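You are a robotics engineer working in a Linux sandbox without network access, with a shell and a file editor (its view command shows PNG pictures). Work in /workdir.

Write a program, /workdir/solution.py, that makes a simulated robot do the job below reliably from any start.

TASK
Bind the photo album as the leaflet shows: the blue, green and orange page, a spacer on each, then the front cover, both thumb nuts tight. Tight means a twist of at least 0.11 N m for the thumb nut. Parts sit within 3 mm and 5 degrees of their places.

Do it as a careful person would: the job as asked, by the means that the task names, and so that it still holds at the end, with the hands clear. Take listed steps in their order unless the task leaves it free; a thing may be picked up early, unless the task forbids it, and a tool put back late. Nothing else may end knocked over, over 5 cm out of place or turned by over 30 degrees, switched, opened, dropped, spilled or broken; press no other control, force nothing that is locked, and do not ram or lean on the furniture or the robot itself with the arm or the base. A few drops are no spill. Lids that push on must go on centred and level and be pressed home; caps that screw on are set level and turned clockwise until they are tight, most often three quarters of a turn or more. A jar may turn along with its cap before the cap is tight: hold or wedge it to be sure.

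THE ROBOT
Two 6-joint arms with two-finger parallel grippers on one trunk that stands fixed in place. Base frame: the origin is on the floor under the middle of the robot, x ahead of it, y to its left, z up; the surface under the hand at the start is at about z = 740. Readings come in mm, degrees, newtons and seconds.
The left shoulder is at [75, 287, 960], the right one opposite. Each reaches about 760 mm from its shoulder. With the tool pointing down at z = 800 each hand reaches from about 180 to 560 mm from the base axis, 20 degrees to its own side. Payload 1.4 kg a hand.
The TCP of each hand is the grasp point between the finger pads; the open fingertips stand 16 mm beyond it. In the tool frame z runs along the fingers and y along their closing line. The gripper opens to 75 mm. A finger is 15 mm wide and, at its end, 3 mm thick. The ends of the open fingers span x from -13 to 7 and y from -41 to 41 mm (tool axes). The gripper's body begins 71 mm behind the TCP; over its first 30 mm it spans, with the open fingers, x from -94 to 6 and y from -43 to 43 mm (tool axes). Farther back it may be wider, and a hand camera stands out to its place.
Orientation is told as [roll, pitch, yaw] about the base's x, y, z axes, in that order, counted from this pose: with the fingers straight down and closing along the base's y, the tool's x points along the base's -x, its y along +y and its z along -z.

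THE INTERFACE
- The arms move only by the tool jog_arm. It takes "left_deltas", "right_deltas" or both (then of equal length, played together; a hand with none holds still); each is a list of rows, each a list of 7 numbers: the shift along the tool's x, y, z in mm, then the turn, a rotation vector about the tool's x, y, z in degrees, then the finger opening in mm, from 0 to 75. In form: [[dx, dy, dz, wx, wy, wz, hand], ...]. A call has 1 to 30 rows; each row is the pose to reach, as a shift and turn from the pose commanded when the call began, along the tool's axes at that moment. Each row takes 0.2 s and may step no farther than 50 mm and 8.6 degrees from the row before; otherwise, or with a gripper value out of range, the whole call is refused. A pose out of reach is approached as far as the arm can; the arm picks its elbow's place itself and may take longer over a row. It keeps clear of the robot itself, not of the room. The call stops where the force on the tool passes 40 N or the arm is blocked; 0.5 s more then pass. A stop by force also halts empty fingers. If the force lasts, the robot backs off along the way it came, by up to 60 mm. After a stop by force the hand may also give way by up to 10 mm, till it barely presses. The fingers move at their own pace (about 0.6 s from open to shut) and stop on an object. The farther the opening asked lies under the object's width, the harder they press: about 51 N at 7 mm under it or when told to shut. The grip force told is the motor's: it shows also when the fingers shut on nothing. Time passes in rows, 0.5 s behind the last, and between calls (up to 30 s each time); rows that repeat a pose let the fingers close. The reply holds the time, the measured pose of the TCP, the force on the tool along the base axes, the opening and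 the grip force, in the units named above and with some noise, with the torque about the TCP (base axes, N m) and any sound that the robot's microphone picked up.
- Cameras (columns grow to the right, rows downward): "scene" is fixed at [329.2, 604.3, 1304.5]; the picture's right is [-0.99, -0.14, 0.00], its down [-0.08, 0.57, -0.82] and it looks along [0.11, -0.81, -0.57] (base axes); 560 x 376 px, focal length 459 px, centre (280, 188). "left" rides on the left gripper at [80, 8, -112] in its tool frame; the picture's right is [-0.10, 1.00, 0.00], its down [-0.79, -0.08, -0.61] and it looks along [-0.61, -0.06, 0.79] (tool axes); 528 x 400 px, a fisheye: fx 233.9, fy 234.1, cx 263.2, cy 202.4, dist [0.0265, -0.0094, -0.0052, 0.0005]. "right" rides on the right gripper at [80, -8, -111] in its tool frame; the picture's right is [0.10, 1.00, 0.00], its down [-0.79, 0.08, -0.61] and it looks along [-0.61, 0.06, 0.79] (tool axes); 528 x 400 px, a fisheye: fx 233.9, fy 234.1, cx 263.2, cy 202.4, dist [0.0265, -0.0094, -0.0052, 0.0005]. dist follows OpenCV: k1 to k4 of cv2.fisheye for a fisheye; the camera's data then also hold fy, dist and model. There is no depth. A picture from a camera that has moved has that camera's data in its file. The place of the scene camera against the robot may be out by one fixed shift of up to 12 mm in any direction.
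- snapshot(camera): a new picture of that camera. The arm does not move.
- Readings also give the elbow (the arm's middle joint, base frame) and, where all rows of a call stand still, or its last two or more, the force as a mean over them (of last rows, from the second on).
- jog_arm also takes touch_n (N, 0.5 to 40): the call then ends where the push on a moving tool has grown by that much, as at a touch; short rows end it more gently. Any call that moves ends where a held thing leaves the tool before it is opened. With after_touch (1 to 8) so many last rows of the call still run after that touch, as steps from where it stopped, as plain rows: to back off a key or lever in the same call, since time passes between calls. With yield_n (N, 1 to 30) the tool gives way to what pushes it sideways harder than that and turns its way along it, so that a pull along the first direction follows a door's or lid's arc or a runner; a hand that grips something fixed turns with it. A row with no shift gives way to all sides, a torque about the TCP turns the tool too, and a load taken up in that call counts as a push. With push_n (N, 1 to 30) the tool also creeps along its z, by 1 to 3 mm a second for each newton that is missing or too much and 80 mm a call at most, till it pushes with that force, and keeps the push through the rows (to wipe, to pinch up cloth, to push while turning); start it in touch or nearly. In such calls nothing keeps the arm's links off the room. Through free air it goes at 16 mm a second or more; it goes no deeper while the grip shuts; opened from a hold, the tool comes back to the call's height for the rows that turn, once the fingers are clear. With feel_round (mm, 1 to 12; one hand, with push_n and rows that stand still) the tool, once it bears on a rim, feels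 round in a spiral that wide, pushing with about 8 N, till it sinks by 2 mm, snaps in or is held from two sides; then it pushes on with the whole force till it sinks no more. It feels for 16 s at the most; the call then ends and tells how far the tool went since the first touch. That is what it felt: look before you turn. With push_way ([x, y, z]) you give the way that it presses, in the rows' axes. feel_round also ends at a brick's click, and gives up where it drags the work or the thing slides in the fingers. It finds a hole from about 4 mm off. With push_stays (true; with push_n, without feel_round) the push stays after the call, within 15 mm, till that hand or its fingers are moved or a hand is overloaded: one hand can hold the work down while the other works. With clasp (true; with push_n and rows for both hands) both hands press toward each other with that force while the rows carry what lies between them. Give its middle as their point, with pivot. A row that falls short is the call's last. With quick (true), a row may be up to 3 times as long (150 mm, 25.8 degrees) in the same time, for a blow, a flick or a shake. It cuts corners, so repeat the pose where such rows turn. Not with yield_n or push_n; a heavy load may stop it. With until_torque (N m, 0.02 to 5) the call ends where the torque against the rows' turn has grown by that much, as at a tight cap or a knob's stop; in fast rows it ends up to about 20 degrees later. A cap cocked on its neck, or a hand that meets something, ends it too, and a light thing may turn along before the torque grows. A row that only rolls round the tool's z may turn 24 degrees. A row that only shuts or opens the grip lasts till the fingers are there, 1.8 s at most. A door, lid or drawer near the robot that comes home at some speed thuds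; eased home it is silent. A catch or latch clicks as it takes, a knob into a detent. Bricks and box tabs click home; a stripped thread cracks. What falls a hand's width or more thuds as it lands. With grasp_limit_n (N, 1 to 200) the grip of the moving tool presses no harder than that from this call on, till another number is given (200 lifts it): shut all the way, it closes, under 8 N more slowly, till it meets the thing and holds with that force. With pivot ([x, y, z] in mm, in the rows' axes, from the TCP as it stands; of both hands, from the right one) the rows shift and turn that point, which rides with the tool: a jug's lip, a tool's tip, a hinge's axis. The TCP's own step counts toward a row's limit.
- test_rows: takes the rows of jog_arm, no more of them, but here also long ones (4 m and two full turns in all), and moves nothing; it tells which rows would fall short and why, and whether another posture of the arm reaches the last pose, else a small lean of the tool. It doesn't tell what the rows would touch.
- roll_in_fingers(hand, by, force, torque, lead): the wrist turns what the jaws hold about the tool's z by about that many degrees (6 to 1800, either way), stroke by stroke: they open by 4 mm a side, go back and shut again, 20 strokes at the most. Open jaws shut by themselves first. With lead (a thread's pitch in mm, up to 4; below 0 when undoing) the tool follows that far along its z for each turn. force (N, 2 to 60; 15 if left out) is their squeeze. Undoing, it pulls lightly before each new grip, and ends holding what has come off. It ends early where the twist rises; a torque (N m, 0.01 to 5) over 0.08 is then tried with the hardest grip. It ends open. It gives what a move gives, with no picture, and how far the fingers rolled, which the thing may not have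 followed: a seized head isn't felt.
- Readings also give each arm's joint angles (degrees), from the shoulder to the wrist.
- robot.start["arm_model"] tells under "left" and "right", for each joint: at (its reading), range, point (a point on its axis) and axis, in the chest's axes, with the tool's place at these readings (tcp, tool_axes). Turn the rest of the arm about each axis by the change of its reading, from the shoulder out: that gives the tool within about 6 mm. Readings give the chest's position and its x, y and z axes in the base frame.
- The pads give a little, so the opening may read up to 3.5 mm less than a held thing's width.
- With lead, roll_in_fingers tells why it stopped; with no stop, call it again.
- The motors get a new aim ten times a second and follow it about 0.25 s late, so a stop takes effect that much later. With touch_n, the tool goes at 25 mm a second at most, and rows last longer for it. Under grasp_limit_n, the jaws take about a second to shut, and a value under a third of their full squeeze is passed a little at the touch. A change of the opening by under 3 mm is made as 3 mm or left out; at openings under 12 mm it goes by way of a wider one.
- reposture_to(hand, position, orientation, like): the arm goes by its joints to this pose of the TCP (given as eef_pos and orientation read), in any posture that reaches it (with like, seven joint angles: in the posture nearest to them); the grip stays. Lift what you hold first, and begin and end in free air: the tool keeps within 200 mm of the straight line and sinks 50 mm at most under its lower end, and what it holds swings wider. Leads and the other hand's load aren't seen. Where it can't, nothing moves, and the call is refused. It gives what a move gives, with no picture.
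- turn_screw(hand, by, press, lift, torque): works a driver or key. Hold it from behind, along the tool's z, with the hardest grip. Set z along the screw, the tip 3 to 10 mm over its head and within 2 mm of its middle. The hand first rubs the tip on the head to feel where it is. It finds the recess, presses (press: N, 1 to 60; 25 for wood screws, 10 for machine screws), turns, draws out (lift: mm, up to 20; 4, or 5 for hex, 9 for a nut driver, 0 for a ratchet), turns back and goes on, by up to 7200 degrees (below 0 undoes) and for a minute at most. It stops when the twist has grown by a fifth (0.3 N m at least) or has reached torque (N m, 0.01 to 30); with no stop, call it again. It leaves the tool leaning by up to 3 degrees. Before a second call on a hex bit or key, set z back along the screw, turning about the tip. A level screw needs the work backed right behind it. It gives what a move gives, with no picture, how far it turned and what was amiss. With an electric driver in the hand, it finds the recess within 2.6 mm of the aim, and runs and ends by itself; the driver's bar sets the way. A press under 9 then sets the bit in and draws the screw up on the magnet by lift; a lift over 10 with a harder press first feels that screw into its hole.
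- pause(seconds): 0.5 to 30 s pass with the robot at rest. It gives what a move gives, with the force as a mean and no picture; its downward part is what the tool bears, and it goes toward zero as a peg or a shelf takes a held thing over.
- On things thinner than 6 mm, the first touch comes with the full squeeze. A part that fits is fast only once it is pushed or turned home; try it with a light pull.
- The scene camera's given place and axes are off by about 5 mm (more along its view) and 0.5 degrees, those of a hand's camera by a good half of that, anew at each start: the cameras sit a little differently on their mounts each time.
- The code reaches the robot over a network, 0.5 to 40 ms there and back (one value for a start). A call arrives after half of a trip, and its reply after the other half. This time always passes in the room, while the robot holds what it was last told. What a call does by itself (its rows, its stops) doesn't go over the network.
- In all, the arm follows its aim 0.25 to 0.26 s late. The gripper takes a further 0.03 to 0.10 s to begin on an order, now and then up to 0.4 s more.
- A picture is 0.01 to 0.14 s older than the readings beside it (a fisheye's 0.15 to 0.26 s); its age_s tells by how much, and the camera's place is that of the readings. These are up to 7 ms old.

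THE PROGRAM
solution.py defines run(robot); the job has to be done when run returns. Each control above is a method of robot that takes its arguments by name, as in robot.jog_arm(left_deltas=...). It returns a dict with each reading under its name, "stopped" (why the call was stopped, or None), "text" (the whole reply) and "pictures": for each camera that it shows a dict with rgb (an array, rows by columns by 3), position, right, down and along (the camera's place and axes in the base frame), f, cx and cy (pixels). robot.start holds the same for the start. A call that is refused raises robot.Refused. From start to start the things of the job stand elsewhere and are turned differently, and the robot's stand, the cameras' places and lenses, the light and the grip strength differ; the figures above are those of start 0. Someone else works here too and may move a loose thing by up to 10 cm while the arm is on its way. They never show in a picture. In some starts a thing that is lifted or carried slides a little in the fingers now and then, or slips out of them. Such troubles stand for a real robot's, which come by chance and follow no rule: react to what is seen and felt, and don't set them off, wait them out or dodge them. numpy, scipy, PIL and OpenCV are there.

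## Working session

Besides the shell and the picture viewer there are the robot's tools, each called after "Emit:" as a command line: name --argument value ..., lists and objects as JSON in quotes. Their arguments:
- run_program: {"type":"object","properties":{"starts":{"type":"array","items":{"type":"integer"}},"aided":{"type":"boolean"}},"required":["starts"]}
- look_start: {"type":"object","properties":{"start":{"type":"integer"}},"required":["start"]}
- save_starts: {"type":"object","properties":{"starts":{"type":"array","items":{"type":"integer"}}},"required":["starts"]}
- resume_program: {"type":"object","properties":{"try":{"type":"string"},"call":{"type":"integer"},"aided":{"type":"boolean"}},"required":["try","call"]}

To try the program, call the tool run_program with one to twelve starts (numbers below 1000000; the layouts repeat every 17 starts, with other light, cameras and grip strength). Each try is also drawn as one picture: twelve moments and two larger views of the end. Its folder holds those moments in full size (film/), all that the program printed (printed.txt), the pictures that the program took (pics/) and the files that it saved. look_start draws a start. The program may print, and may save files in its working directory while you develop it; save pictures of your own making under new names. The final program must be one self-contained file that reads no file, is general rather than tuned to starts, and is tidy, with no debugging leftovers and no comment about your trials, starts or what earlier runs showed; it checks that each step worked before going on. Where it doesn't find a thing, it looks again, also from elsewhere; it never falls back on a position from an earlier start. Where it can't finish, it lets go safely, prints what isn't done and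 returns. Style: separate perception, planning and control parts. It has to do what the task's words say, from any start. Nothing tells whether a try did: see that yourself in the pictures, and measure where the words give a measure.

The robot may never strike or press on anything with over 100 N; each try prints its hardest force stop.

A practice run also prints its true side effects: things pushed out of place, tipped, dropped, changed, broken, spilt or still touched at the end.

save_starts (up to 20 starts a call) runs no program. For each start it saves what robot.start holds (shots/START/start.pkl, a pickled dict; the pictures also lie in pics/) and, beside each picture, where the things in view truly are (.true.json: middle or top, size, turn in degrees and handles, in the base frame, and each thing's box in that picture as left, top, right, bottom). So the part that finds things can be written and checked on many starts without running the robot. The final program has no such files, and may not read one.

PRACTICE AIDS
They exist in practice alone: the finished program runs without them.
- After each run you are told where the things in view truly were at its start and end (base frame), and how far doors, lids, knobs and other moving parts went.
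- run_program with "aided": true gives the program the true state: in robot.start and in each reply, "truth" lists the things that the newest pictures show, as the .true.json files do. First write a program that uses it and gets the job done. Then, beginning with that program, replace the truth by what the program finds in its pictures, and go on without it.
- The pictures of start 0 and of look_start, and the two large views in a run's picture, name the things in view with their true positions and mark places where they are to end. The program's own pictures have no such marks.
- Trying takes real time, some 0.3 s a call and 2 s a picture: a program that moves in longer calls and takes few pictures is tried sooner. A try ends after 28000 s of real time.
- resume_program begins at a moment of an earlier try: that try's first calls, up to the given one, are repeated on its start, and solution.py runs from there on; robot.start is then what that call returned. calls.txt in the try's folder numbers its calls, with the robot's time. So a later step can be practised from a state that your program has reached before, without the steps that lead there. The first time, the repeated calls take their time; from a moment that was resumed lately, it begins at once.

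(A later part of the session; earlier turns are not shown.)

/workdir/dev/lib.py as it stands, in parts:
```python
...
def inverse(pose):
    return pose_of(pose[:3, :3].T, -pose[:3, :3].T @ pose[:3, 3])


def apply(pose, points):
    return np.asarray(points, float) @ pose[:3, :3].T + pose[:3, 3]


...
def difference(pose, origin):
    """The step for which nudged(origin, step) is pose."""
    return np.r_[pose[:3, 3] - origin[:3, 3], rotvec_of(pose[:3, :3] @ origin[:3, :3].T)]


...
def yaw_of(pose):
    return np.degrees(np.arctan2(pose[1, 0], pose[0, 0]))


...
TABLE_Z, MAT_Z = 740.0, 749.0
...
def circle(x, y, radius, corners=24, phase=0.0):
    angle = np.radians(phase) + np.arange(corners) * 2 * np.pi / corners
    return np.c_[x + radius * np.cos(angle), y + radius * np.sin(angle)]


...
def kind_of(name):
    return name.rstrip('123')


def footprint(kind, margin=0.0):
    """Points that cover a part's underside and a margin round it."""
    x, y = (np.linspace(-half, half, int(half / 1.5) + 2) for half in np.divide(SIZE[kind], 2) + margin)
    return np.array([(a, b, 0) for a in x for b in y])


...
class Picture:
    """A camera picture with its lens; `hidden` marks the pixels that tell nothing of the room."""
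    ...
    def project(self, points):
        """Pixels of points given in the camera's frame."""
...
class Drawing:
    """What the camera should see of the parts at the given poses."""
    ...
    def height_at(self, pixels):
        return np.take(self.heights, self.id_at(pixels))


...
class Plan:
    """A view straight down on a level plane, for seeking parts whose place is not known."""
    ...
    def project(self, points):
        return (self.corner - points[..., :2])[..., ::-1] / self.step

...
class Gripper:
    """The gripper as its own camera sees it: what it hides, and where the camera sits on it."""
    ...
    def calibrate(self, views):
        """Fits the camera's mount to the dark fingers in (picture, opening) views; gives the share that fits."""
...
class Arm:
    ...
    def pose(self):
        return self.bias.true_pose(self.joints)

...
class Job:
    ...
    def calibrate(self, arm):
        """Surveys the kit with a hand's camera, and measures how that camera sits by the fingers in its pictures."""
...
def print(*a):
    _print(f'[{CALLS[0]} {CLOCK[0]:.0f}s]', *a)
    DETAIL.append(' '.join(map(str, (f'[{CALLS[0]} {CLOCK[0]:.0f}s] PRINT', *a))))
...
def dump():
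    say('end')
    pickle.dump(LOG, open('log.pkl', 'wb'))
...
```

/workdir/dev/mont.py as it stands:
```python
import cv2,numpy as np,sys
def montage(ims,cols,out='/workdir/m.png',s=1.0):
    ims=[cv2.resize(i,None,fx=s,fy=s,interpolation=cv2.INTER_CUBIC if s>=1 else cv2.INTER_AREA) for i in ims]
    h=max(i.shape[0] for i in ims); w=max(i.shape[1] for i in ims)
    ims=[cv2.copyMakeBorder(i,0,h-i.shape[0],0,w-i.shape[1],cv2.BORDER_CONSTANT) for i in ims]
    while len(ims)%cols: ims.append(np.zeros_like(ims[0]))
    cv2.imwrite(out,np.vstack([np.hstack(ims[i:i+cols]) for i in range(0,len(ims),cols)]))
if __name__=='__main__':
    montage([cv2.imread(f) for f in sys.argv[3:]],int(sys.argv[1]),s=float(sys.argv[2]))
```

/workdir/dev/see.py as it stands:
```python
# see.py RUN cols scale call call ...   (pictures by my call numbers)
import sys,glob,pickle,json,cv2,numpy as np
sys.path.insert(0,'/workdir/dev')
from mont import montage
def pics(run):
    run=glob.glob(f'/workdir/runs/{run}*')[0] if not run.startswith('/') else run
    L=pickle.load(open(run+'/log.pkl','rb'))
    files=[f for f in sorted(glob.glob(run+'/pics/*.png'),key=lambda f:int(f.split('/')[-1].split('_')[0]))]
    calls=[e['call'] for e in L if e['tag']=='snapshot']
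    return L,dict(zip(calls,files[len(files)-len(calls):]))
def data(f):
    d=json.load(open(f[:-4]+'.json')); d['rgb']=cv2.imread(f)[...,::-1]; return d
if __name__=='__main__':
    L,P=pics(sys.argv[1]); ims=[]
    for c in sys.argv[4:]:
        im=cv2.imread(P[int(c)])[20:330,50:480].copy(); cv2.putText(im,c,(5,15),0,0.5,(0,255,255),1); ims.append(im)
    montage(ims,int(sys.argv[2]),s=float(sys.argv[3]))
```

View /workdir/m.png

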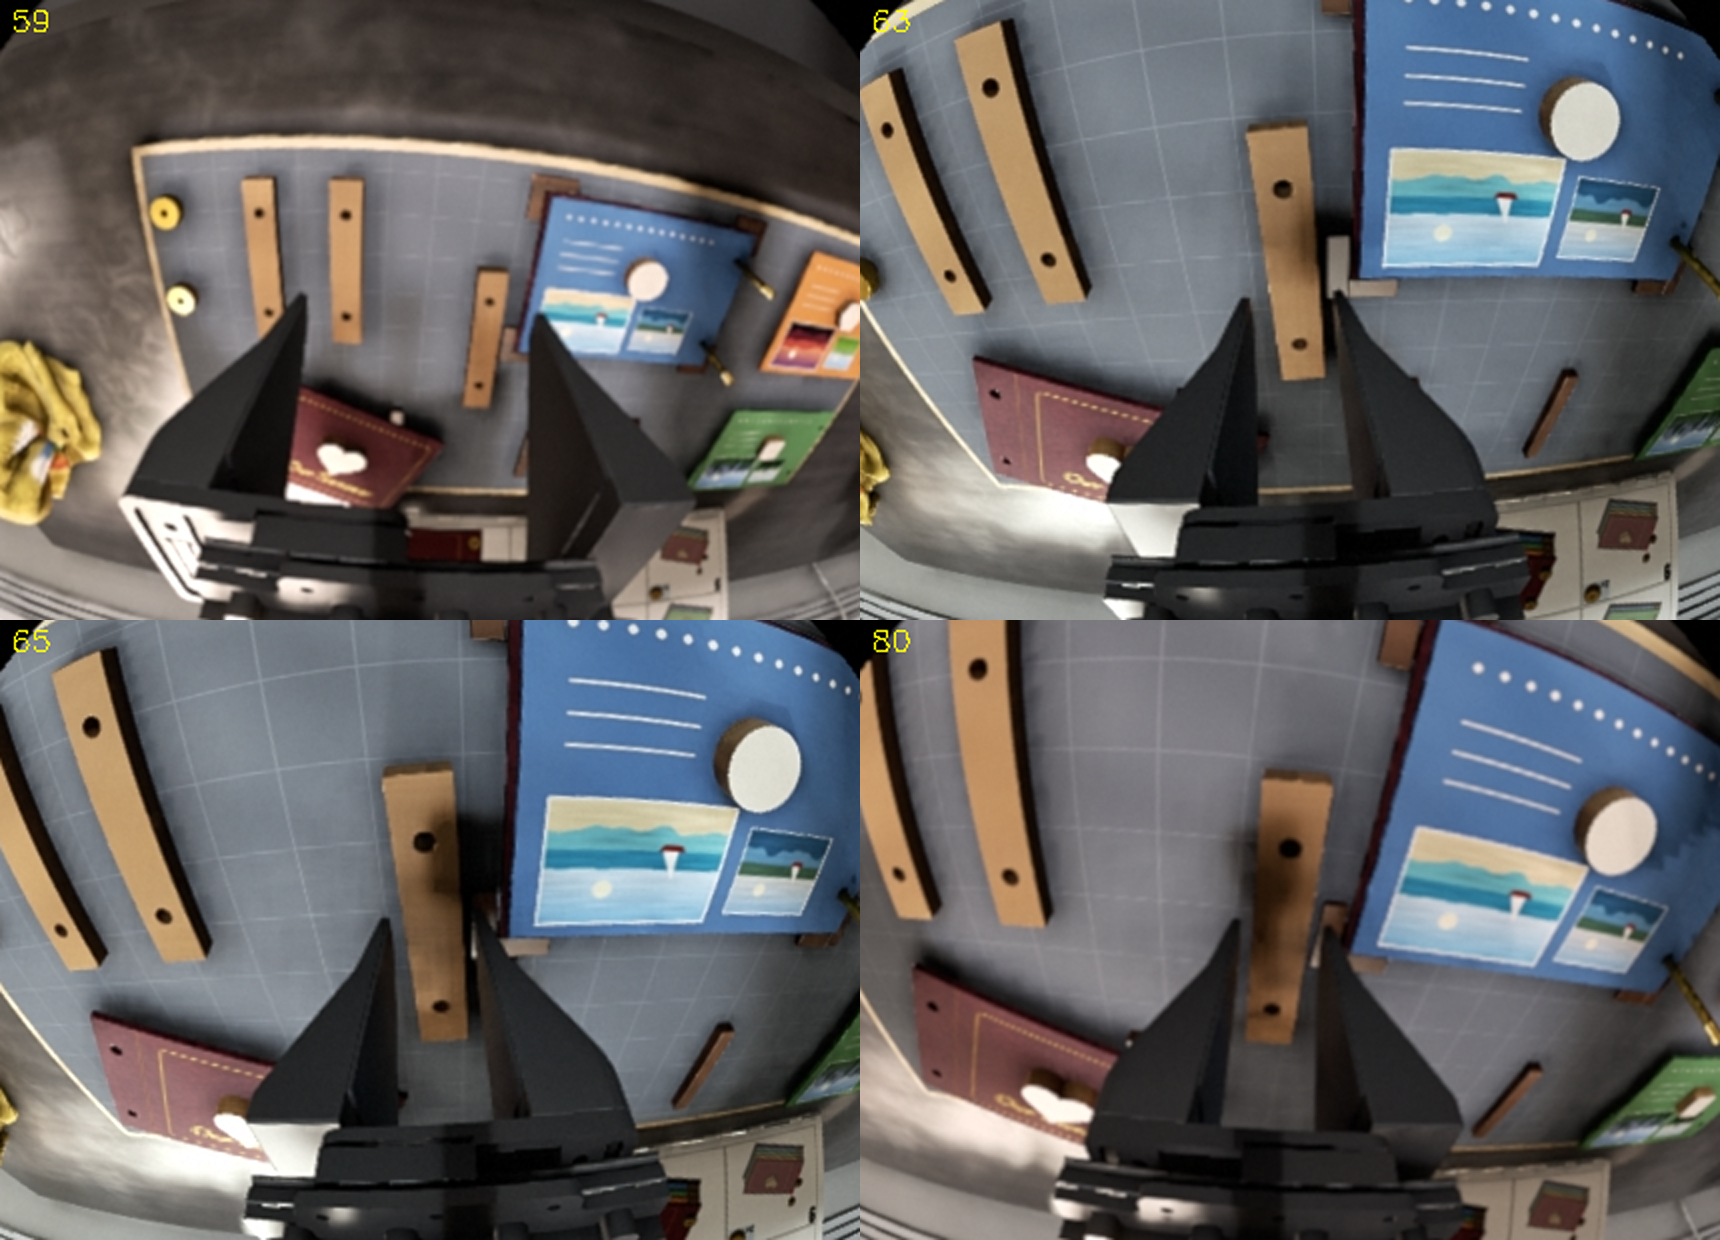

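```bash
cd /workdir/dev; export OMP_NUM_THREADS=1 OPENBLAS_NUM_THREADS=1; cat > t61.py <<'EOF'
from load import *
from see import pics,data
import sys,glob
out={}
for run in sorted(glob.glob('/workdir/runs/022_*')+glob.glob('/workdir/runs/029_*')):
    L,P=pics(run)
    held={}
    for e in L:
        if e['tag']=='look': held[e['call']]=e['held']
    for side in ('left','right'):
        S=[e for e in L if e['tag']=='snapshot' and e['side']==side]
        told=S[0]['mount']; mount=S[-1]['mount']
        # free fingers: opening equals the order
        grips={}
        V=[]
        last=None
        for e in L:
            if e['tag']=='jog' and e['side']==side: last=e['reply']
            if e['tag']=='snapshot' and e['side']==side and last is not None and last[f'{side}_grip_force']<3 and not held.get(e['call']):
                V.append((e['call'],e['opening']))
        views=[(Picture(data(P[c])),o) for c,o in V[:40]]
        g=Gripper(told); g.mount=mount
        share=g.calibrate(views)
        # error of the tip as placed by the camera: tool frame
        err=difference(g.mount@inverse(mount),np.eye(4))
        out[run,side]=(told,mount,g.mount,V)
        print(run[-12:],side[0],len(views),round(share,2),err,flush=True)
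pickle.dump(out,open('cal.pkl','wb'))
EOF
time python t61.py | cut -c7-
```

```text
Traceback (most recent call last):
  File "/workdir/dev/t61.py", line 27, in <module>
    print(run[-12:],side[0],len(views),round(share,2),err,flush=True)
    ~~~~~^^^^^^^^^^^^^^^^^^^^^^^^^^^^^^^^^^^^^^^^^^^^^^^^^^^^^^^^^^^^
TypeError: print() got an unexpected keyword argument 'flush'

real	0m2.183s
user	0m2.059s
sys	0m0.086s
```

```bash
cd /workdir/dev; export OMP_NUM_THREADS=1 OPENBLAS_NUM_THREADS=1; sed -i 's/,flush=True//' t61.py; time python t61.py | cut -c7-
```

```text
 022_start300 l 22 0.63 [ 0.09  0.01 -0.5  -0.04 -0.08 -0.11]
 022_start300 r 31 0.77 [-0.08 -0.03 -0.02 -0.02 -0.21 -0.03]
 022_start301 l 26 0.66 [-0.01  0.01 -0.11 -0.09  0.03  0.05]
 022_start301 r 32 0.73 [-0.21 -0.02  0.34  0.14 -0.12  0.1 ]
 022_start302 l 35 0.71 [ 0.1   0.03 -0.29 -0.03 -0.01 -0.05]
 022_start302 r 20 0.78 [-0.12 -0.04  0.04  0.03 -0.19 -0.03]
 022_start303 l 27 0.7 [ 0.11 -0.   -0.63 -0.11 -0.18 -0.08]
 022_start303 r 28 0.76 [-0.07  0.01 -0.28 -0.06 -0.32  0.02]
 022_start304 l 40 0.72 [ 0.26  0.04 -0.81 -0.04 -0.23 -0.09]
 022_start304 r 21 0.82 [-0.02 -0.01 -0.13 -0.08 -0.13 -0.12]
 022_start305 l 25 0.74 [ 0.33  0.09 -1.26 -0.05 -0.21 -0.03]
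 022_start305 r 27 0.79 [ 0.17 -0.03 -0.94 -0.08 -0.29 -0.08]
 022_start306 l 12 0.78 [ 0.03  0.01 -0.25 -0.03 -0.21 -0.1 ]
 022_start306 r 39 0.79 [ 0.1  -0.01 -0.34 -0.07 -0.08 -0.14]
 022_start307 l 27 0.67 [ 0.18  0.07 -0.6  -0.04 -0.08 -0.03]
 022_start307 r 26 0.75 [-0.    0.01 -0.12 -0.09 -0.06 -0.06]
 022_start308 l 22 0.77 [ 0.06  0.   -0.4  -0.02 -0.15 -0.09]
 022_start308 r 30 0.79 [-0.06 -0.02 -0.22 -0.03 -0.21 -0.07]
 022_start309 l 39 0.72 [ 0.16  0.   -0.54 -0.04 -0.13 -0.13]
 022_start309 r 24 0.75 [-0.07  0.    0.1   0.07  0.09  0.05]
 022_start310 l 23 0.63 [ 0.08  0.01 -0.27 -0.03 -0.08 -0.11]
 022_start310 r 31 0.65 [-0.04 -0.03  0.03 -0.03 -0.   -0.08]
 022_start311 l 14 0.79 [ 0.06 -0.   -0.12 -0.04 -0.05 -0.06]
 022_start311 r 39 0.76 [-0.15  0.01 -0.17  0.01 -0.32 -0.06]
 029_start412 l 25 0.7 [ 0.14  0.02 -0.51 -0.09 -0.14 -0.13]
 029_start412 r 32 0.68 [-0.05 -0.01 -0.06 -0.08 -0.27 -0.1 ]
 029_start413 l 14 0.75 [-0.01 -0.    0.07 -0.05 -0.03 -0.07]
 029_start413 r 40 0.79 [-0.1  -0.04 -0.27 -0.07 -0.36 -0.23]
 029_start414 l 38 0.77 [-0.   -0.02 -0.13  0.06 -0.03 -0.03]
 029_start414 r 24 0.75 [-0.11 -0.04  0.22  0.07  0.06 -0.08]
 029_start415 l 40 0.6 [-0.18  0.01  0.19  0.02 -0.13  0.07]
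 029_start415 r 20 0.72 [-0.17  0.01  0.05 -0.04 -0.23  0.02]
 029_start416 l 40 0.66 [ 0.04  0.01 -0.35  0.01 -0.19 -0.05]
 029_start416 r 23 0.71 [ 0.03 -0.03 -0.22  0.06 -0.01 -0.01]
 029_start417 l 40 0.75 [ 0.13 -0.04 -0.46  0.03 -0.08 -0.09]
 029_start417 r 23 0.84 [ 0.04 -0.04 -0.22 -0.06 -0.11 -0.12]
 029_start418 l 14 0.72 [-0.13  0.01  0.16 -0.03 -0.08  0.  ]
 029_start418 r 40 0.67 [-0.21 -0.03  0.01 -0.02 -0.26 -0.16]
 029_start419 l 22 0.64 [ 0.17  0.05 -0.49 -0.03  0.    0.  ]
 029_start419 r 38 0.68 [-0.12 -0.01  0.11  0.07 -0.17  0.03]
 029_start420 l 40 0.63 [ 0.42  0.03 -1.37 -0.39  0.06 -0.53]
 029_start420 r 13 0.71 [-0.   -0.02 -0.3  -0.03 -0.26 -0.08]
 029_start421 l 35 0.72 [ 0.11 -0.01 -0.57 -0.11  0.04 -0.16]
 029_start421 r 22 0.83 [-0.1  -0.02 -0.06  0.02 -0.18 -0.04]
 029_start422 l 30 0.68 [-0.01 -0.04 -0.4   0.   -0.18 -0.06]
 029_start422 r 19 0.7 [-0.02  0.01 -0.39 -0.03 -0.08 -0.03]
 029_start423 l 40 0.67 [ 0.1   0.01 -0.43  0.06 -0.03  0.01]
 029_start423 r 21 0.75 [-0.   -0.01 -0.38  0.02 -0.21 -0.01]
real	1m42.182s
user	1m39.301s
sys	0m1.715s
```

```bash
cd /workdir/dev; cat > t62.py <<'EOF'
import glob,re,numpy as np
np.set_printoptions(precision=2,suppress=True,linewidth=170)
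rows=[]
for f in sorted(glob.glob('/workdir/runs/022_*/detail.txt')+glob.glob('/workdir/runs/029_*/detail.txt')):
    lines=open(f).read().split('\n'); what=None; stage=0; n=0
    for i,l in enumerate(lines):
        if '=====' in l: what=l.split('===== ')[1]; stage=0; n=0
        if 'settled' in l: fz=float(re.findall(r'\[([^\]]*)\]',l)[-1].split()[2])
        if 'look' in l: side=l.split('look ')[1][0]
        if 'grasp miss' in l:
            m=np.array(re.findall(r'\[([^\]]*)\]',l)[-1].split(),float)
            if stage==0:
                if np.abs(m[:3]).max()<4.5: stage=1
            else:
                n+=1
                rows.append((f.split('/')[-2][-3:],side,what,n,m[2],fz,np.abs(m[:2]).max()))
import collections
for kind in ('put on blue','put on green','put on orange','put on front','put on spacer','put on nut','tighten'):
    z=np.array([r[4] for r in rows if r[2].startswith(kind) and r[0] not in('420','422')]); fz=np.array([r[5] for r in rows if r[2].startswith(kind) and r[0] not in('420','422')])
    print(kind,len(z),np.percentile(z,[0,10,25,50,75,90,100]),'z with force>1.8:',np.sort(z[fz>1.8]))
print(collections.Counter(r[3] for r in rows if r[0] not in('420','422')))
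EOF
python t62.py
```

```text
put on blue 24 [-0.68 -0.31 -0.03  0.17  0.43  1.14  1.96] z with force>1.8: [0.13]
put on green 24 [-0.5  -0.22  0.3   0.57  0.79  1.44  1.88] z with force>1.8: [-0.25  0.35  0.5   1.34]
put on orange 25 [-0.69  0.01  0.22  0.43  0.62  1.12  1.23] z with force>1.8: [0.06 1.01]
put on front 29 [-0.62 -0.45 -0.22  0.47  0.83  1.33  3.04] z with force>1.8: []
put on spacer 86 [-0.91 -0.41 -0.07  0.28  0.76  1.15  2.11] z with force>1.8: [-0.58 -0.46 -0.17 -0.15  0.28  0.49  0.52  1.06]
put on nut 91 [-1.34 -0.81 -0.34  0.26  0.69  1.42  2.9 ] z with force>1.8: [-0.47  1.98  2.28]
tighten 55 [-2.01 -1.05 -0.7   0.21  0.58  1.39  2.41] z with force>1.8: []
Counter({1: 298, 2: 54, 3: 10})
```

```bash
cd /workdir/runs; grep -H "found" */detail.txt | python3 -c "
import sys,re,numpy as np
for l in sys.stdin:
    b=re.findall(r'\[([^\]]*)\]',l)
    try: m=np.array(b[-1].split(),float)
    except: continue
    if np.linalg.norm(m[:2])>12: print(l.strip().replace('/detail.txt','')[:150])
" | head -80
```

```text
014_start105:[114 222s] found spacer2 [412.47 -33.9  748.67] -1.36 0.69 moved [-10.57  66.42  -0.29  -0.7   -0.21  -2.59]
014_start110:[181 343s] found front [516.94 -94.92 755.35] 169.68 0.49 moved [ -7.07  13.52  -0.65  -0.46  -0.56 167.57]
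015_start173:[383 766s] found nut2 [ 460.14 -191.91  749.  ] -0.0 0.0 moved [14.01 16.92 -0.   -0.   -0.   -1.56]
015_start174:[293 600s] found nut2 [ 371.76 -329.43  749.  ] -0.0 0.0 moved [-10.54  -8.66  -0.    -0.    -0.     2.81]
015_start176:[256 499s] found nut1 [ 300.81 -176.68  749.  ] 0.0 0.0 moved [32.32 41.33  0.   -0.    0.    1.88]
015_start177:[58 107s] found spacer1 [418.87  28.36 749.15] 2.53 0.12 moved [14.82 36.07  0.15 -0.08 -0.09  2.23]
015_start179:[248 498s] found nut1 [ 431.62 -228.79  760.99] 0.0 0.0 moved [49.14 -6.16 11.99 -0.    0.    1.09]
015_start179:[260 528s] found nut1 [ 390.56 -212.96  749.  ] 0.0 0.0 moved [-46.83  11.7  -11.99   0.     0.     0.  ]
015_start181:[58 102s] found spacer1 [ 339.73 -145.76  748.72] -2.28 0.9 moved [-17.92  24.59  -0.28  -0.01   0.9   -1.  ]
015_start184:[78 150s] found spacer1 [ 313.03 -140.96  758.91] 0.38 0.61 moved [  -4.97 -236.98    3.03    0.22    0.22   -0.19]
015_start184:[88 177s] found spacer1 [ 310.09 -199.86  758.92] 0.34 0.64 moved [ -2.93 -58.9    0.01  -0.14   0.05  -0.04]
015_start184:[95 194s] found spacer1 [ 315.97 -231.99  748.83] 1.63 0.21 moved [  5.88 -32.14 -10.09  -0.07  -0.85   1.29]
015_start186:[218 429s] found nut1 [ 273.19 -278.79  749.  ] 0.0 0.0 moved [ 16.18 -11.12   0.     0.     0.     2.33]
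017_start102:[64 104s] found spacer1 [ 418.87 -257.37  756.87] 0.36 1.45 moved [ -6.36 -49.3    7.87   0.21   1.44  -0.14]
017_start102:[71 120s] found spacer2 [ 424.35 -208.52  749.26] 0.25 0.29 moved [-1.32 49.54  0.26  0.   -0.29 -0.24]
017_start105:[24 31s] found nut2 [453.94 -59.39 757.99] -0.0 0.0 moved [  3.65 150.81   8.99  -0.     0.    -1.08]
017_start105:[63 131s] found spacer1 [ 418.96 -150.6   756.22] 0.91 1.23 moved [ -3.32 -99.9    7.22   0.02   1.23  -0.17]
017_start110:[98 200s] found spacer2 [ 371.31 -152.59  758.66] 1.88 0.45 moved [ -4.58 -43.78   9.66  -0.02   0.45  -0.23]
017_start2:[72 112s] found spacer2 [ 317.2  -256.46  758.12] 2.02 1.17 moved [ -7.52 -48.13   9.12  -0.05   1.17  -1.16]
017_start36:[97 160s] found spacer3 [313.83  26.09 755.48] 1.17 0.66 moved [-16.07 283.27   6.48  -0.63  -0.2   -2.15]
018_start173:[311 660s] found nut2 [ 460.74 -191.55  749.  ] 1.56 0.0 moved [14.61 17.27 -0.   -0.    0.   -0.  ]
018_start178:[183 366s] found front [ 495.08 -103.49  755.95] 169.67 0.02 moved [ -7.33  13.72  -0.05   0.03   0.01 167.52]
018_start179:[223 454s] found nut1 [ 390.08 -213.    749.  ] -1.09 0.0 moved [ 7.52  9.51 -0.   -0.    0.   -0.  ]
018_start181:[210 412s] found nut1 [ 304.42 -346.69  749.  ] -1.13 0.0 moved [-15.47 -17.06  -0.    -0.     0.     0.  ]
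018_start181:[302 617s] found nut2 [ 393.73 -344.36  749.01] -1.13 0.04 moved [ 13.85 -13.54   0.01  -0.    -0.04   0.  ]
018_start184:[183 361s] found front [ 480.83 -168.54  755.84] 155.54 0.08 moved [ 11.61 -13.17  -0.16   0.09   0.06 154.81]
018_start186:[59 110s] found spacer1 [326.85 -80.69 749.  ] -1.52 0.0 moved [28.8  28.65 -0.01 -0.   -0.    0.81]
018_start186:[212 423s] found nut1 [ 272.74 -278.42  749.  ] -2.34 0.0 moved [ 15.73 -10.75  -0.     0.     0.     0.  ]
019_start105:[61 107s] found spacer1 [420.19  41.24 755.43] 1.21 1.03 moved [ -0.63 -34.09 -74.56   0.07   0.8    0.46]
019_start105:[204 412s] found spacer3 [ 440.22 -118.33  749.  ] 177.11 0.0 moved [ 35.1  -90.51  -0.01  -0.    -0.   176.02]
019_start105:[378 823s] found nut2 [ 465.09 -192.88  749.  ] 1.08 0.0 moved [14.72 17.2  -0.   -0.    0.   -0.  ]
019_start170:[54 95s] found spacer1 [ 405.17 -177.23  748.99] -2.93 0.01 moved [-10.25  27.81  -0.02   0.     0.01  -2.91]
019_start170:[188 388s] found orange [413.59  14.52 788.94] -0.32 32.82 moved [ -0.74  57.9  -40.03 -32.89   0.56   0.18]
019_start170:[301 635s] found nut1 [420.3   44.63 749.01] 0.26 0.04 moved [ 19.37  38.52 -80.1    0.13   1.07 -29.49]
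019_start170:[389 840s] found nut2 [508.18  -1.24 749.01] 0.26 0.05 moved [ 44.57  -6.56 -85.36  -0.03   1.02 -29.41]
019_start170:[423 955s] found nut2 [507.64 -29.12 749.01] 0.26 0.0 moved [  4.3  -37.73   0.     0.     0.    -0.  ]
019_start170:[434 986s] found nut2 [502.01  16.34 749.01] 0.26 0.0 moved [-4.85 46.8   0.   -0.   -0.   -0.  ]
019_start174:[104 216s] found green [402.76  -5.06 783.87] -2.81 22.65 moved [ 25.08  37.55 -45.18  22.61  -1.28   0.28]
019_start174:[268 560s] found nut1 [343.87 -42.57 793.22] -2.81 0.0 moved [ -3.11 -58.64 -38.73  -0.09  -0.22 -54.27]
019_start174:[401 844s] found nut2 [ 372.62 -329.6   749.01] -2.81 0.05 moved [-9.69 -8.82  0.01 -0.   -0.05 -0.  ]
019_start175:[85 165s] found green [545.88 126.93 755.98] -0.05 0.01 moved [ 27.    46.53 -63.26  -0.23  -1.72   0.59]
019_start176:[38 62s] found blue [403.67  61.09 755.14] -1.27 2.3 moved [ 42.18   9.16 -70.7   -0.24  -2.59   0.04]
021_start205:[315 676s] found nut2 [340.43 -91.9  749.  ] 0.43 0.0 moved [ 16.19  -4.85 -25.16   0.13   1.27   0.  ]
021_start206:[36 56s] found blue [421.21 -25.95 755.72] 3.11 3.31 moved [ 31.91   6.44 -72.27  -0.06  -3.62  -0.09]
021_start206:[236 486s] found nut1 [292.11  40.54 793.  ] 3.27 0.0 moved [ -0.95 -12.59 -40.22  -0.34   1.29 -29.39]
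021_start207:[73 150s] found spacer1 [411.37 -17.85 749.  ] 1.03 0.01 moved [-10.29  28.4   -0.01  -0.     0.01  -0.23]
021_start207:[187 399s] found orange [415.25 168.97 794.45] 2.12 30.86 moved [ -4.04  69.89 -34.23 -30.61   1.24   1.52]
021_start207:[362 804s] found nut2 [ 465.32 -188.87  749.  ] 1.34 0.0 moved [14.54 16.87 -0.   -0.    0.   -0.  ]
021_start211:[83 173s] found spacer1 [429.19 -27.78 750.92] -0.19 0.09 moved [ 23.33 -17.18   1.91  -0.02   0.09  -0.35]
021_start212:[199 408s] found front [514.5  -95.55 755.92] 169.67 0.03 moved [ -7.2   13.6   -0.08   0.05   0.01 167.47]
021_start216:[209 489s] found spacer3 [458.65 -30.33 746.79] -0.07 0.93 moved [ 54.7  -31.14 -82.17   0.31   0.95  -0.55]
021_start216:[238 640s] found spacer3 [ 511.15 -198.75  760.21] 90.17 0.0 moved [  50.4  -173.9    13.43    0.53   -0.9    90.16]
021_start216:[272 815s] found spacer3 [ 511.57 -221.72  760.22] 90.94 0.0 moved [  0.38 -28.75  -0.     0.     0.     1.09]
021_start216:[284 871s] found spacer3 [ 548.22 -140.72  759.97] 0.54 0.2 moved [ 36.65  81.    -0.25   0.22  -0.02 -90.4 ]
021_start218:[164 328s] found orange [315.93 233.49 756.04] 0.87 0.03 moved [ -2.24  12.73 -72.8   -0.16  -0.25  -0.02]
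021_start218:[201 413s] found spacer3 [320.63  21.97 788.77] 179.06 10.06 moved [  0.78 -39.61 -41.81  15.62  -0.15 178.15]
021_start218:[234 485s] found front [ 482.32 -172.02  755.81] 155.48 0.09 moved [ 11.72 -13.1   -0.19   0.11   0.06 154.72]
021_start218:[287 614s] found nut1 [ 293.09 -233.85  749.  ] 0.76 0.0 moved [ -2.51 -29.8  -81.5    0.27   0.25 -20.2 ]
021_start218:[371 811s] found nut2 [ 345.33 -217.16  749.01] 0.76 0.0 moved [ -6.16 -49.09 -81.68   0.18  -0.09 -15.22]
021_start220:[250 525s] found nut1 [ 269.8  -274.36  749.  ] -2.31 0.0 moved [ 16.44 -11.18  -0.    -0.     0.     0.  ]
021_start220:[264 554s] found nut1 [ 283.88 -172.86  749.01] -2.31 0.0 moved [  8.63 -29.83 -81.17  -0.65   0.52 -20.66]
022_start300:[52 88s] found spacer1 [ 377.53 -142.26  749.02] -3.11 0.01 moved [19.6  23.25  0.01 -0.   -0.01 -1.86]
022_start300:[209 424s] found nut1 [ 305.63 -341.67  749.  ] -0.99 0.0 moved [-15.27 -16.83  -0.     0.     0.    -0.  ]
022_start300:[284 598s] found nut2 [ 394.77 -339.23  749.  ] -0.99 0.0 moved [ 13.87 -13.35  -0.     0.    -0.    -0.  ]
022_start301:[107 241s] found spacer2 [ 391.28 -139.72  749.  ] -0.8 0.01 moved [-9.31 58.49 -0.01 -0.    0.01 -1.73]
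022_start302:[188 376s] found nut1 [ 301.07 -209.59  749.  ] 0.84 0.0 moved [22.99  4.14 -0.   -0.    0.   -0.  ]
022_start303:[190 380s] found front [ 475.37 -169.05  755.82] 155.67 0.11 moved [ 11.49 -12.94  -0.18   0.14   0.06 154.88]
022_start304:[55 104s] found spacer1 [396.35 -41.57 749.02] -1.33 0.01 moved [21.22 21.45  0.01 -0.   -0.01 -2.36]
022_start305:[195 402s] found nut1 [ 274.01 -279.13  749.  ] -2.05 0.0 moved [ 16.45 -10.99  -0.     0.     0.     0.  ]
022_start308:[152 290s] found spacer3 [ 349.85 -191.74  749.01] 11.25 0.01 moved [20.26 66.19  0.   -0.   -0.01  8.26]
022_start309:[322 679s] found nut2 [ 464.02 -192.18  749.  ] 1.12 0.0 moved [14.65 16.13 -0.   -0.    0.    0.  ]
022_start310:[191 389s] found nut1 [ 360.55 -276.06  749.  ] -2.96 0.0 moved [39.99 39.57 -0.01 -0.    0.   -0.  ]
022_start310:[263 561s] found nut2 [ 371.33 -327.36  749.01] -2.96 0.0 moved [-9.39 -8.76  0.01  0.   -0.    0.  ]
024_start405:[170 344s] found spacer3 [ 347.44 -147.8   749.02] 2.03 0.01 moved [31.55 50.87  0.01  0.   -0.01  1.29]
024_start405:[200 410s] found front [ 475.48 -165.03  755.81] 155.61 0.08 moved [ 11.56 -13.06  -0.19   0.1    0.04 154.83]
029_start412:[268 571s] found nut2 [ 371.8  -326.4   749.01] -2.78 0.0 moved [-9.74 -8.86  0.01 -0.    0.    0.  ]
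029_start413:[54 96s] found spacer1 [ 415.03 -171.32  749.  ] -1.33 0.01 moved [10.65 36.94 -0.01 -0.    0.01 -0.21]
029_start414:[150 293s] found spacer3 [327.16 -95.88 749.02] 6.88 0.01 moved [28.36 59.52  0.01  0.   -0.01  8.83]
029_start415:[160 323s] found spacer3 [392.5  -12.84 749.01] 9.28 0.01 moved [-14.37  92.37  -0.    -0.     0.01   8.67]
029_start416:[172 342s] found front [496.48 -96.8  755.92] 169.81 0.02 moved [ -7.22  13.63  -0.08   0.03   0.01 167.5 ]
```

```bash
cd /workdir/dev; export OMP_NUM_THREADS=1 OPENBLAS_NUM_THREADS=1; cat > t63.py <<'EOF'
from load import *
import glob,re
for f in sorted(glob.glob('/workdir/runs/0[12]*/detail.txt')):
    run=f[:-11]
    lines=open(f).read().split('\n'); closed=False
    try: L=pickle.load(open(run+'/log.pkl','rb'))
    except: continue
    for l in lines:
        if 'checkpoint' in l: closed=False
        if 'closed' in l: closed=True
        if 'found' in l and 'moved' in l and not closed:
            call=int(l[1:].split()[0]); name=l.split('found ')[1].split()[0]
            b=re.findall(r'\[([^\]]*)\]',l); m=np.array(b[-1].split(),float)
            if np.linalg.norm(m[:2])<23 or abs(m[2])>1: continue
            looks=[e for e in L if e['tag']=='look' and e['call']>call and name in e['poses']]
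            if not looks: continue
            poses=looks[0]['poses']; pose=poses[name]
            plan=Plan(pose[:3,3],(130,130),0.5)
            d=Drawing(plan,np.eye(4),{k:v for k,v in poses.items() if k!=name})
            fp=apply(pose,footprint(kind_of(name)))
            if kind_of(name)=='nut': fp=apply(pose,np.insert(circle(0,0,10),2,0,1))
            X,Y=np.mgrid[-110:110:0.5,-110:110:0.5].reshape(2,-1); pts=np.c_[X,Y,0*X]+pose[:3,3]
            h=d.height_at(plan.project(pts))-MAT_Z
            from scipy.spatial import cKDTree
            t=cKDTree(fp[:,:2])
            def gap(sel): return t.query(pts[sel][:,:2])[0].min() if sel.any() else 99
            onb=(inverse(poses['board'])@pose)
            print(run[-12:],name,'on board',onb[:2,3].round(0),round(yaw_of(onb),1),'gap to block %.1f  rack/other %.1f  edge %.1f'%(gap((h>2)&(h<3.5)),gap(h>3.5),gap(h<-0.5)))
EOF
python t63.py | cut -c7-
```

```text
 014_start105 spacer2 on board [ -79. -109.] -2.3 gap to block 24.4  rack/other 32.5  edge 6.4
 015_start176 nut1 on board [ -74. -243.] 1.9 gap to block 99.0  rack/other 30.9  edge 51.4
 015_start177 spacer1 on board [-55. -89.] 2.7 gap to block 4.1  rack/other 13.0  edge 30.6
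 015_start181 spacer1 on board [ -88. -101.] -1.6 gap to block 17.4  rack/other 25.9  edge 0.1
 018_start181 nut1 on board [-120. -302.] 0.0 gap to block 99.0  rack/other 99.0  edge 0.2
 018_start186 spacer1 on board [-43. -95.] 0.9 gap to block 12.2  rack/other 13.5  edge 43.2
 019_start170 spacer1 on board [-81. -97.] -3.3 gap to block 11.7  rack/other 20.7  edge 4.6
 021_start207 spacer1 on board [-80. -96.] -0.3 gap to block 13.0  rack/other 21.7  edge 6.3
 022_start300 spacer1 on board [ -51. -101.] -2.3 gap to block 17.4  rack/other 25.5  edge 35.0
 022_start301 spacer2 on board [ -79. -116.] -2.1 gap to block 31.9  rack/other 40.6  edge 6.8
 022_start302 nut1 on board [ -82. -281.] 0.0 gap to block 99.0  rack/other 17.0  edge 13.0
 022_start304 spacer1 on board [ -49. -104.] -2.6 gap to block 20.0  rack/other 27.7  edge 37.3
 022_start308 spacer3 on board [ -46. -159.] 7.9 gap to block 70.5  rack/other 37.5  edge 39.3
 022_start310 nut1 on board [ -67. -243.] 0.0 gap to block 99.0  rack/other 99.0  edge 51.0
 024_start405 spacer3 on board [ -37. -174.] 1.0 gap to block 91.0  rack/other 34.3  edge 48.9
 029_start413 spacer1 on board [-60. -87.] 0.3 gap to block 4.5  rack/other 12.9  edge 25.6
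 029_start414 spacer3 on board [ -45. -165.] 8.7 gap to block 75.6  rack/other 36.9  edge 40.8
 029_start415 spacer3 on board [ -84. -132.] 8.8 gap to block 41.7  rack/other 49.2  edge 1.7
 029_start421 nut1 on board [ -82. -281.] -0.0 gap to block 99.0  rack/other 16.8  edge 13.0
 029_start422 spacer1 on board [-22. -86.] 2.2 gap to block 3.3  rack/other 12.4  edge 99.0
```

```bash
cd /workdir/dev; export OMP_NUM_THREADS=1 OPENBLAS_NUM_THREADS=1; cat > t64.py <<'EOF'
from load import *
from see import pics,data
C=pickle.load(open('cal.pkl','rb'))
R={}
for (run,side),(told,mount,best,V) in C.items():
    L,P=pics(run)
    S=[e for e in L if e['tag']=='snapshot' and e['side']==side][:4]
    views=[(Picture(data(P[e['call']])),e['opening']) for e in S]
    start=(Picture(data(f'{run}/pics/000_{side}.png')),75.0)
    for name,vs in (('3',views[1:]),('4',views),('5',views+[start]),('s2',[views[0]]*2+views[1:]),('only',[views[0]])):
        g=Gripper(told); share=g.calibrate(vs)
        R.setdefault(name,[]).append(np.r_[difference(best@inverse(g.mount),np.eye(4)),share])
for k,v in R.items():
    v=np.array(v); print(k,'mean',v.mean(0),'std',v.std(0),'zrange',np.sort(v[:,2])[[0,1,2,-2,-1]],'minshare',v[:,6].min())
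EOF
python t64.py | cut -c7-
```

```text
 3 mean [ 0.02 -0.   -0.28 -0.03 -0.13 -0.07  0.75] std [0.13 0.03 0.34 0.07 0.11 0.09 0.05] zrange [-1.37 -1.26 -0.94  0.22  0.34] minshare 0.6442307692307693
 4 mean [ 0.03 -0.   -0.23 -0.03 -0.1  -0.07  0.74] std [0.1  0.03 0.27 0.06 0.08 0.07 0.05] zrange [-0.81 -0.8  -0.71  0.22  0.25] minshare 0.6370192307692307
 5 mean [ 0.01 -0.01 -0.15 -0.01 -0.08 -0.06  0.75] std [0.07 0.02 0.2  0.05 0.07 0.06 0.05] zrange [-0.51 -0.51 -0.47  0.17  0.24] minshare 0.6403846153846153
 s2 mean [ 0.04  0.   -0.19 -0.03 -0.07 -0.06  0.74] std [0.1  0.03 0.25 0.06 0.07 0.07 0.05] zrange [-0.74 -0.71 -0.59  0.29  0.32] minshare 0.6346153846153846
 only mean [ 0.07 -0.02 -0.08 -0.1   0.   -0.12  0.71] std [0.12 0.09 0.41 0.11 0.15 0.15 0.08] zrange [-1.25 -1.15 -0.71  0.75  0.84] minshare 0.5
```

```bash
cd /workdir; awk '/put on nut1/{f=1} f' runs/029_start414/detail.txt | grep -v candidate | head -40 | cut -c1-220; grep -c "come down" runs/02[2-9]*/printed.txt | grep -v ":0"
```

```text
[201 416s] ===== put on nut1
[201 416s] carry right 2.78 direct [277.36 143.55 793.  ] -2.28 lean 14.0 heading 57.9 57.72
[203 426s]     settled [-0.25  0.23 -0.36  0.16 -0.21 -0.12] sag [-0.01  0.2   0.42 -0.31  0.1  -0.01] [0.5 0.5 0.1]
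[204 426s]   look r cam [-0.2 -0.3  1.7  1.3 -0.4  0.2] room 243 0.75 | nut1 [ 0.4  0.1 -0.  -0.  -0.  -0. ] [49.    0.65  0.98  0.92] 
[204 426s] grasp miss [ 1.12  1.78  4.52  1.49 -0.32  0.12]
[205 430s]     settled [ 0.    0.16 -0.26  0.29 -0.02  0.02] sag [-0.01  0.26  0.32 -0.2   0.09  0.  ] [-1.   0.7  0.8]
[206 430s]   look r cam [ 0.  -0.2 -0.5  0.2  0.   0.1] room 231 0.75 | nut1 [-0.   0.5 -0.  -0.   0.   0. ] [50.    0.66  0.98  0.91] 
[206 430s] grasp miss [ 0.14 -0.17 -0.01  0.18  0.2   0.05]
[207 433s]     settled [-0.01 -0.04 -0.12  0.3  -0.08 -0.3 ] sag [-0.01  0.24  0.27 -0.08  0.06 -0.12] [ 0.2 -0.2  0.2]
[208 433s]   look r cam [-0.6 -0.9  1.3  0.  -0.2 -0.2] room 163 0.8 | nut1 [ 0.7  0.5 -0.  -0.   0.  -0. ] [48.    0.75  0.98  0.94] 
[208 433s] grasp miss [-0.54 -1.62  1.9  -0.   -0.13  0.08]
[209 437s]     settled [ 0.08 -0.26 -0.16  0.15  0.02  0.3 ] sag [ 0.02  0.14  0.21 -0.02  0.07  0.  ] [-0.7 -0.5  2.6]
[210 437s]   look r cam [-0.  -0.4  0.6 -0.  -0.  -0. ] room 173 0.8 | nut1 [ 0.2  0.  -0.  -0.   0.   0. ] [49.    0.77  0.98  0.94] 
[210 437s] grasp miss [ 0.99  0.41  1.98  0.09 -0.24 -0.23]
[211 441s]     settled [-0.02 -0.33 -0.26  0.44 -0.11 -0.2 ] sag [ 0.01  0.01  0.1   0.16  0.03 -0.08] [-0.1  1.2  4.3]
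[212 441s]   look r cam [ 0.3 -0.1  0.7 -0.1  0.1  0. ] room 175 0.79 | nut1 [ 0.  0. -0. -0.  0.  0.] [48.    0.78  0.98  0.94] 
[212 441s] grasp miss [ 1.3   0.4   2.28  0.05 -0.01  0.23]
[213 444s] PRINT Trying to put on nut1: the right hand has come down on something
[216 449s] ===== put on nut1
[216 449s] carry right 3.0 direct [277.36 143.55 793.  ] 117.72 lean 14.0 heading -62.1 57.72
[218 459s]     settled [ 0.13  0.31  0.18 -0.14  0.01  0.16] sag [ 0.05  0.12  0.07 -0.06  0.    0.06] [-0.8 -0.3  0.2]
[219 459s]   look r cam [-1.3  1.7 -1.8  0.1 -0.   0.1] room 269 0.62 | nut1 [-0.9 -1.2 -0.   0.  -0.   0. ] [50.    0.79  0.98  0.91] 
[219 459s] grasp miss [-1.8   3.27 -3.68  0.03  0.25  0.13]
[220 463s]     settled [ 0.11  0.02 -0.2   0.31  0.28  0.18] sag [ 0.1   0.13 -0.01  0.07  0.11  0.14] [-0.4  0.8  2.8]
[221 463s]   look r cam [ 0.5  1.3 -2.2 -0.7 -0.3 -0.1] room 236 0.62 | nut1 [-0.3  0.2 -0.   0.   0.   0. ] [49.    0.75  0.99  0.92] 
[221 463s] grasp miss [ 1.44 -0.23 -0.47 -0.95 -0.3  -0.17]
[222 464s] closed 17.6
[223 464s]   look r cam [ 0.1  1.  -0.9 -0.5  0.  -0. ] room 222 0.53
[226 476s]     settled [-0.06  0.32  0.19 -0.26 -0.28 -0.24] sag [ 0.07  0.26  0.07 -0.04  0.    0.04] [ 0.3 -1.8 -0.6]
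[227 476s]   look r cam [ 1.6 -2.6 -0.5 -0.8  0.6  0.2] room 659 0.64 | back [ 0.1 -0.1  0.   0.   0.  -0.1] [48.    0.57  0.88  0.7 ] 
[227 476s] slide -1.02
[228 481s]     settled [-0.08  0.22 -0.07  0.06 -0.14  0.07] sag [ 0.04  0.35  0.04 -0.01 -0.06  0.07] [-0.4 -0.2  0.3]
[229 481s]   look r cam [ 0.2 -0.6 -0.2  0.1  0.1  0.1] room 655 0.66
[229 481s] holes [-0.22 -0.91  1.27] slid [ 0.  0.  0.  0. -0.  0.]
[230 485s]     settled [-0.01 -0.39  0.45 -0.34 -0.02  0.1 ] sag [ 0.04  0.19  0.22 -0.15 -0.07  0.11] [-0.3 -0.2  0. ]
[231 485s]   look r cam [-0.1  0.4  0.1 -0.  -0.  -0.1] room 676 0.65
[231 485s] holes [0.06 0.42 4.36] slid [ 0.  0.  0.  0. -0.  0.]
[233 488s]   look r cam [ 0.2  0.1  0.2 -0.   0.  -0. ] room 656 0.65
[233 488s] in [ 0.36 -0.04  1.26]
[235 494s]   look r cam [-0.5 -0.9 -0.7  0.3 -0.1 -0.1] room 646 0.65
runs/023_start405/printed.txt:6
runs/029_start414/printed.txt:1
runs/029_start422/printed.txt:6
```

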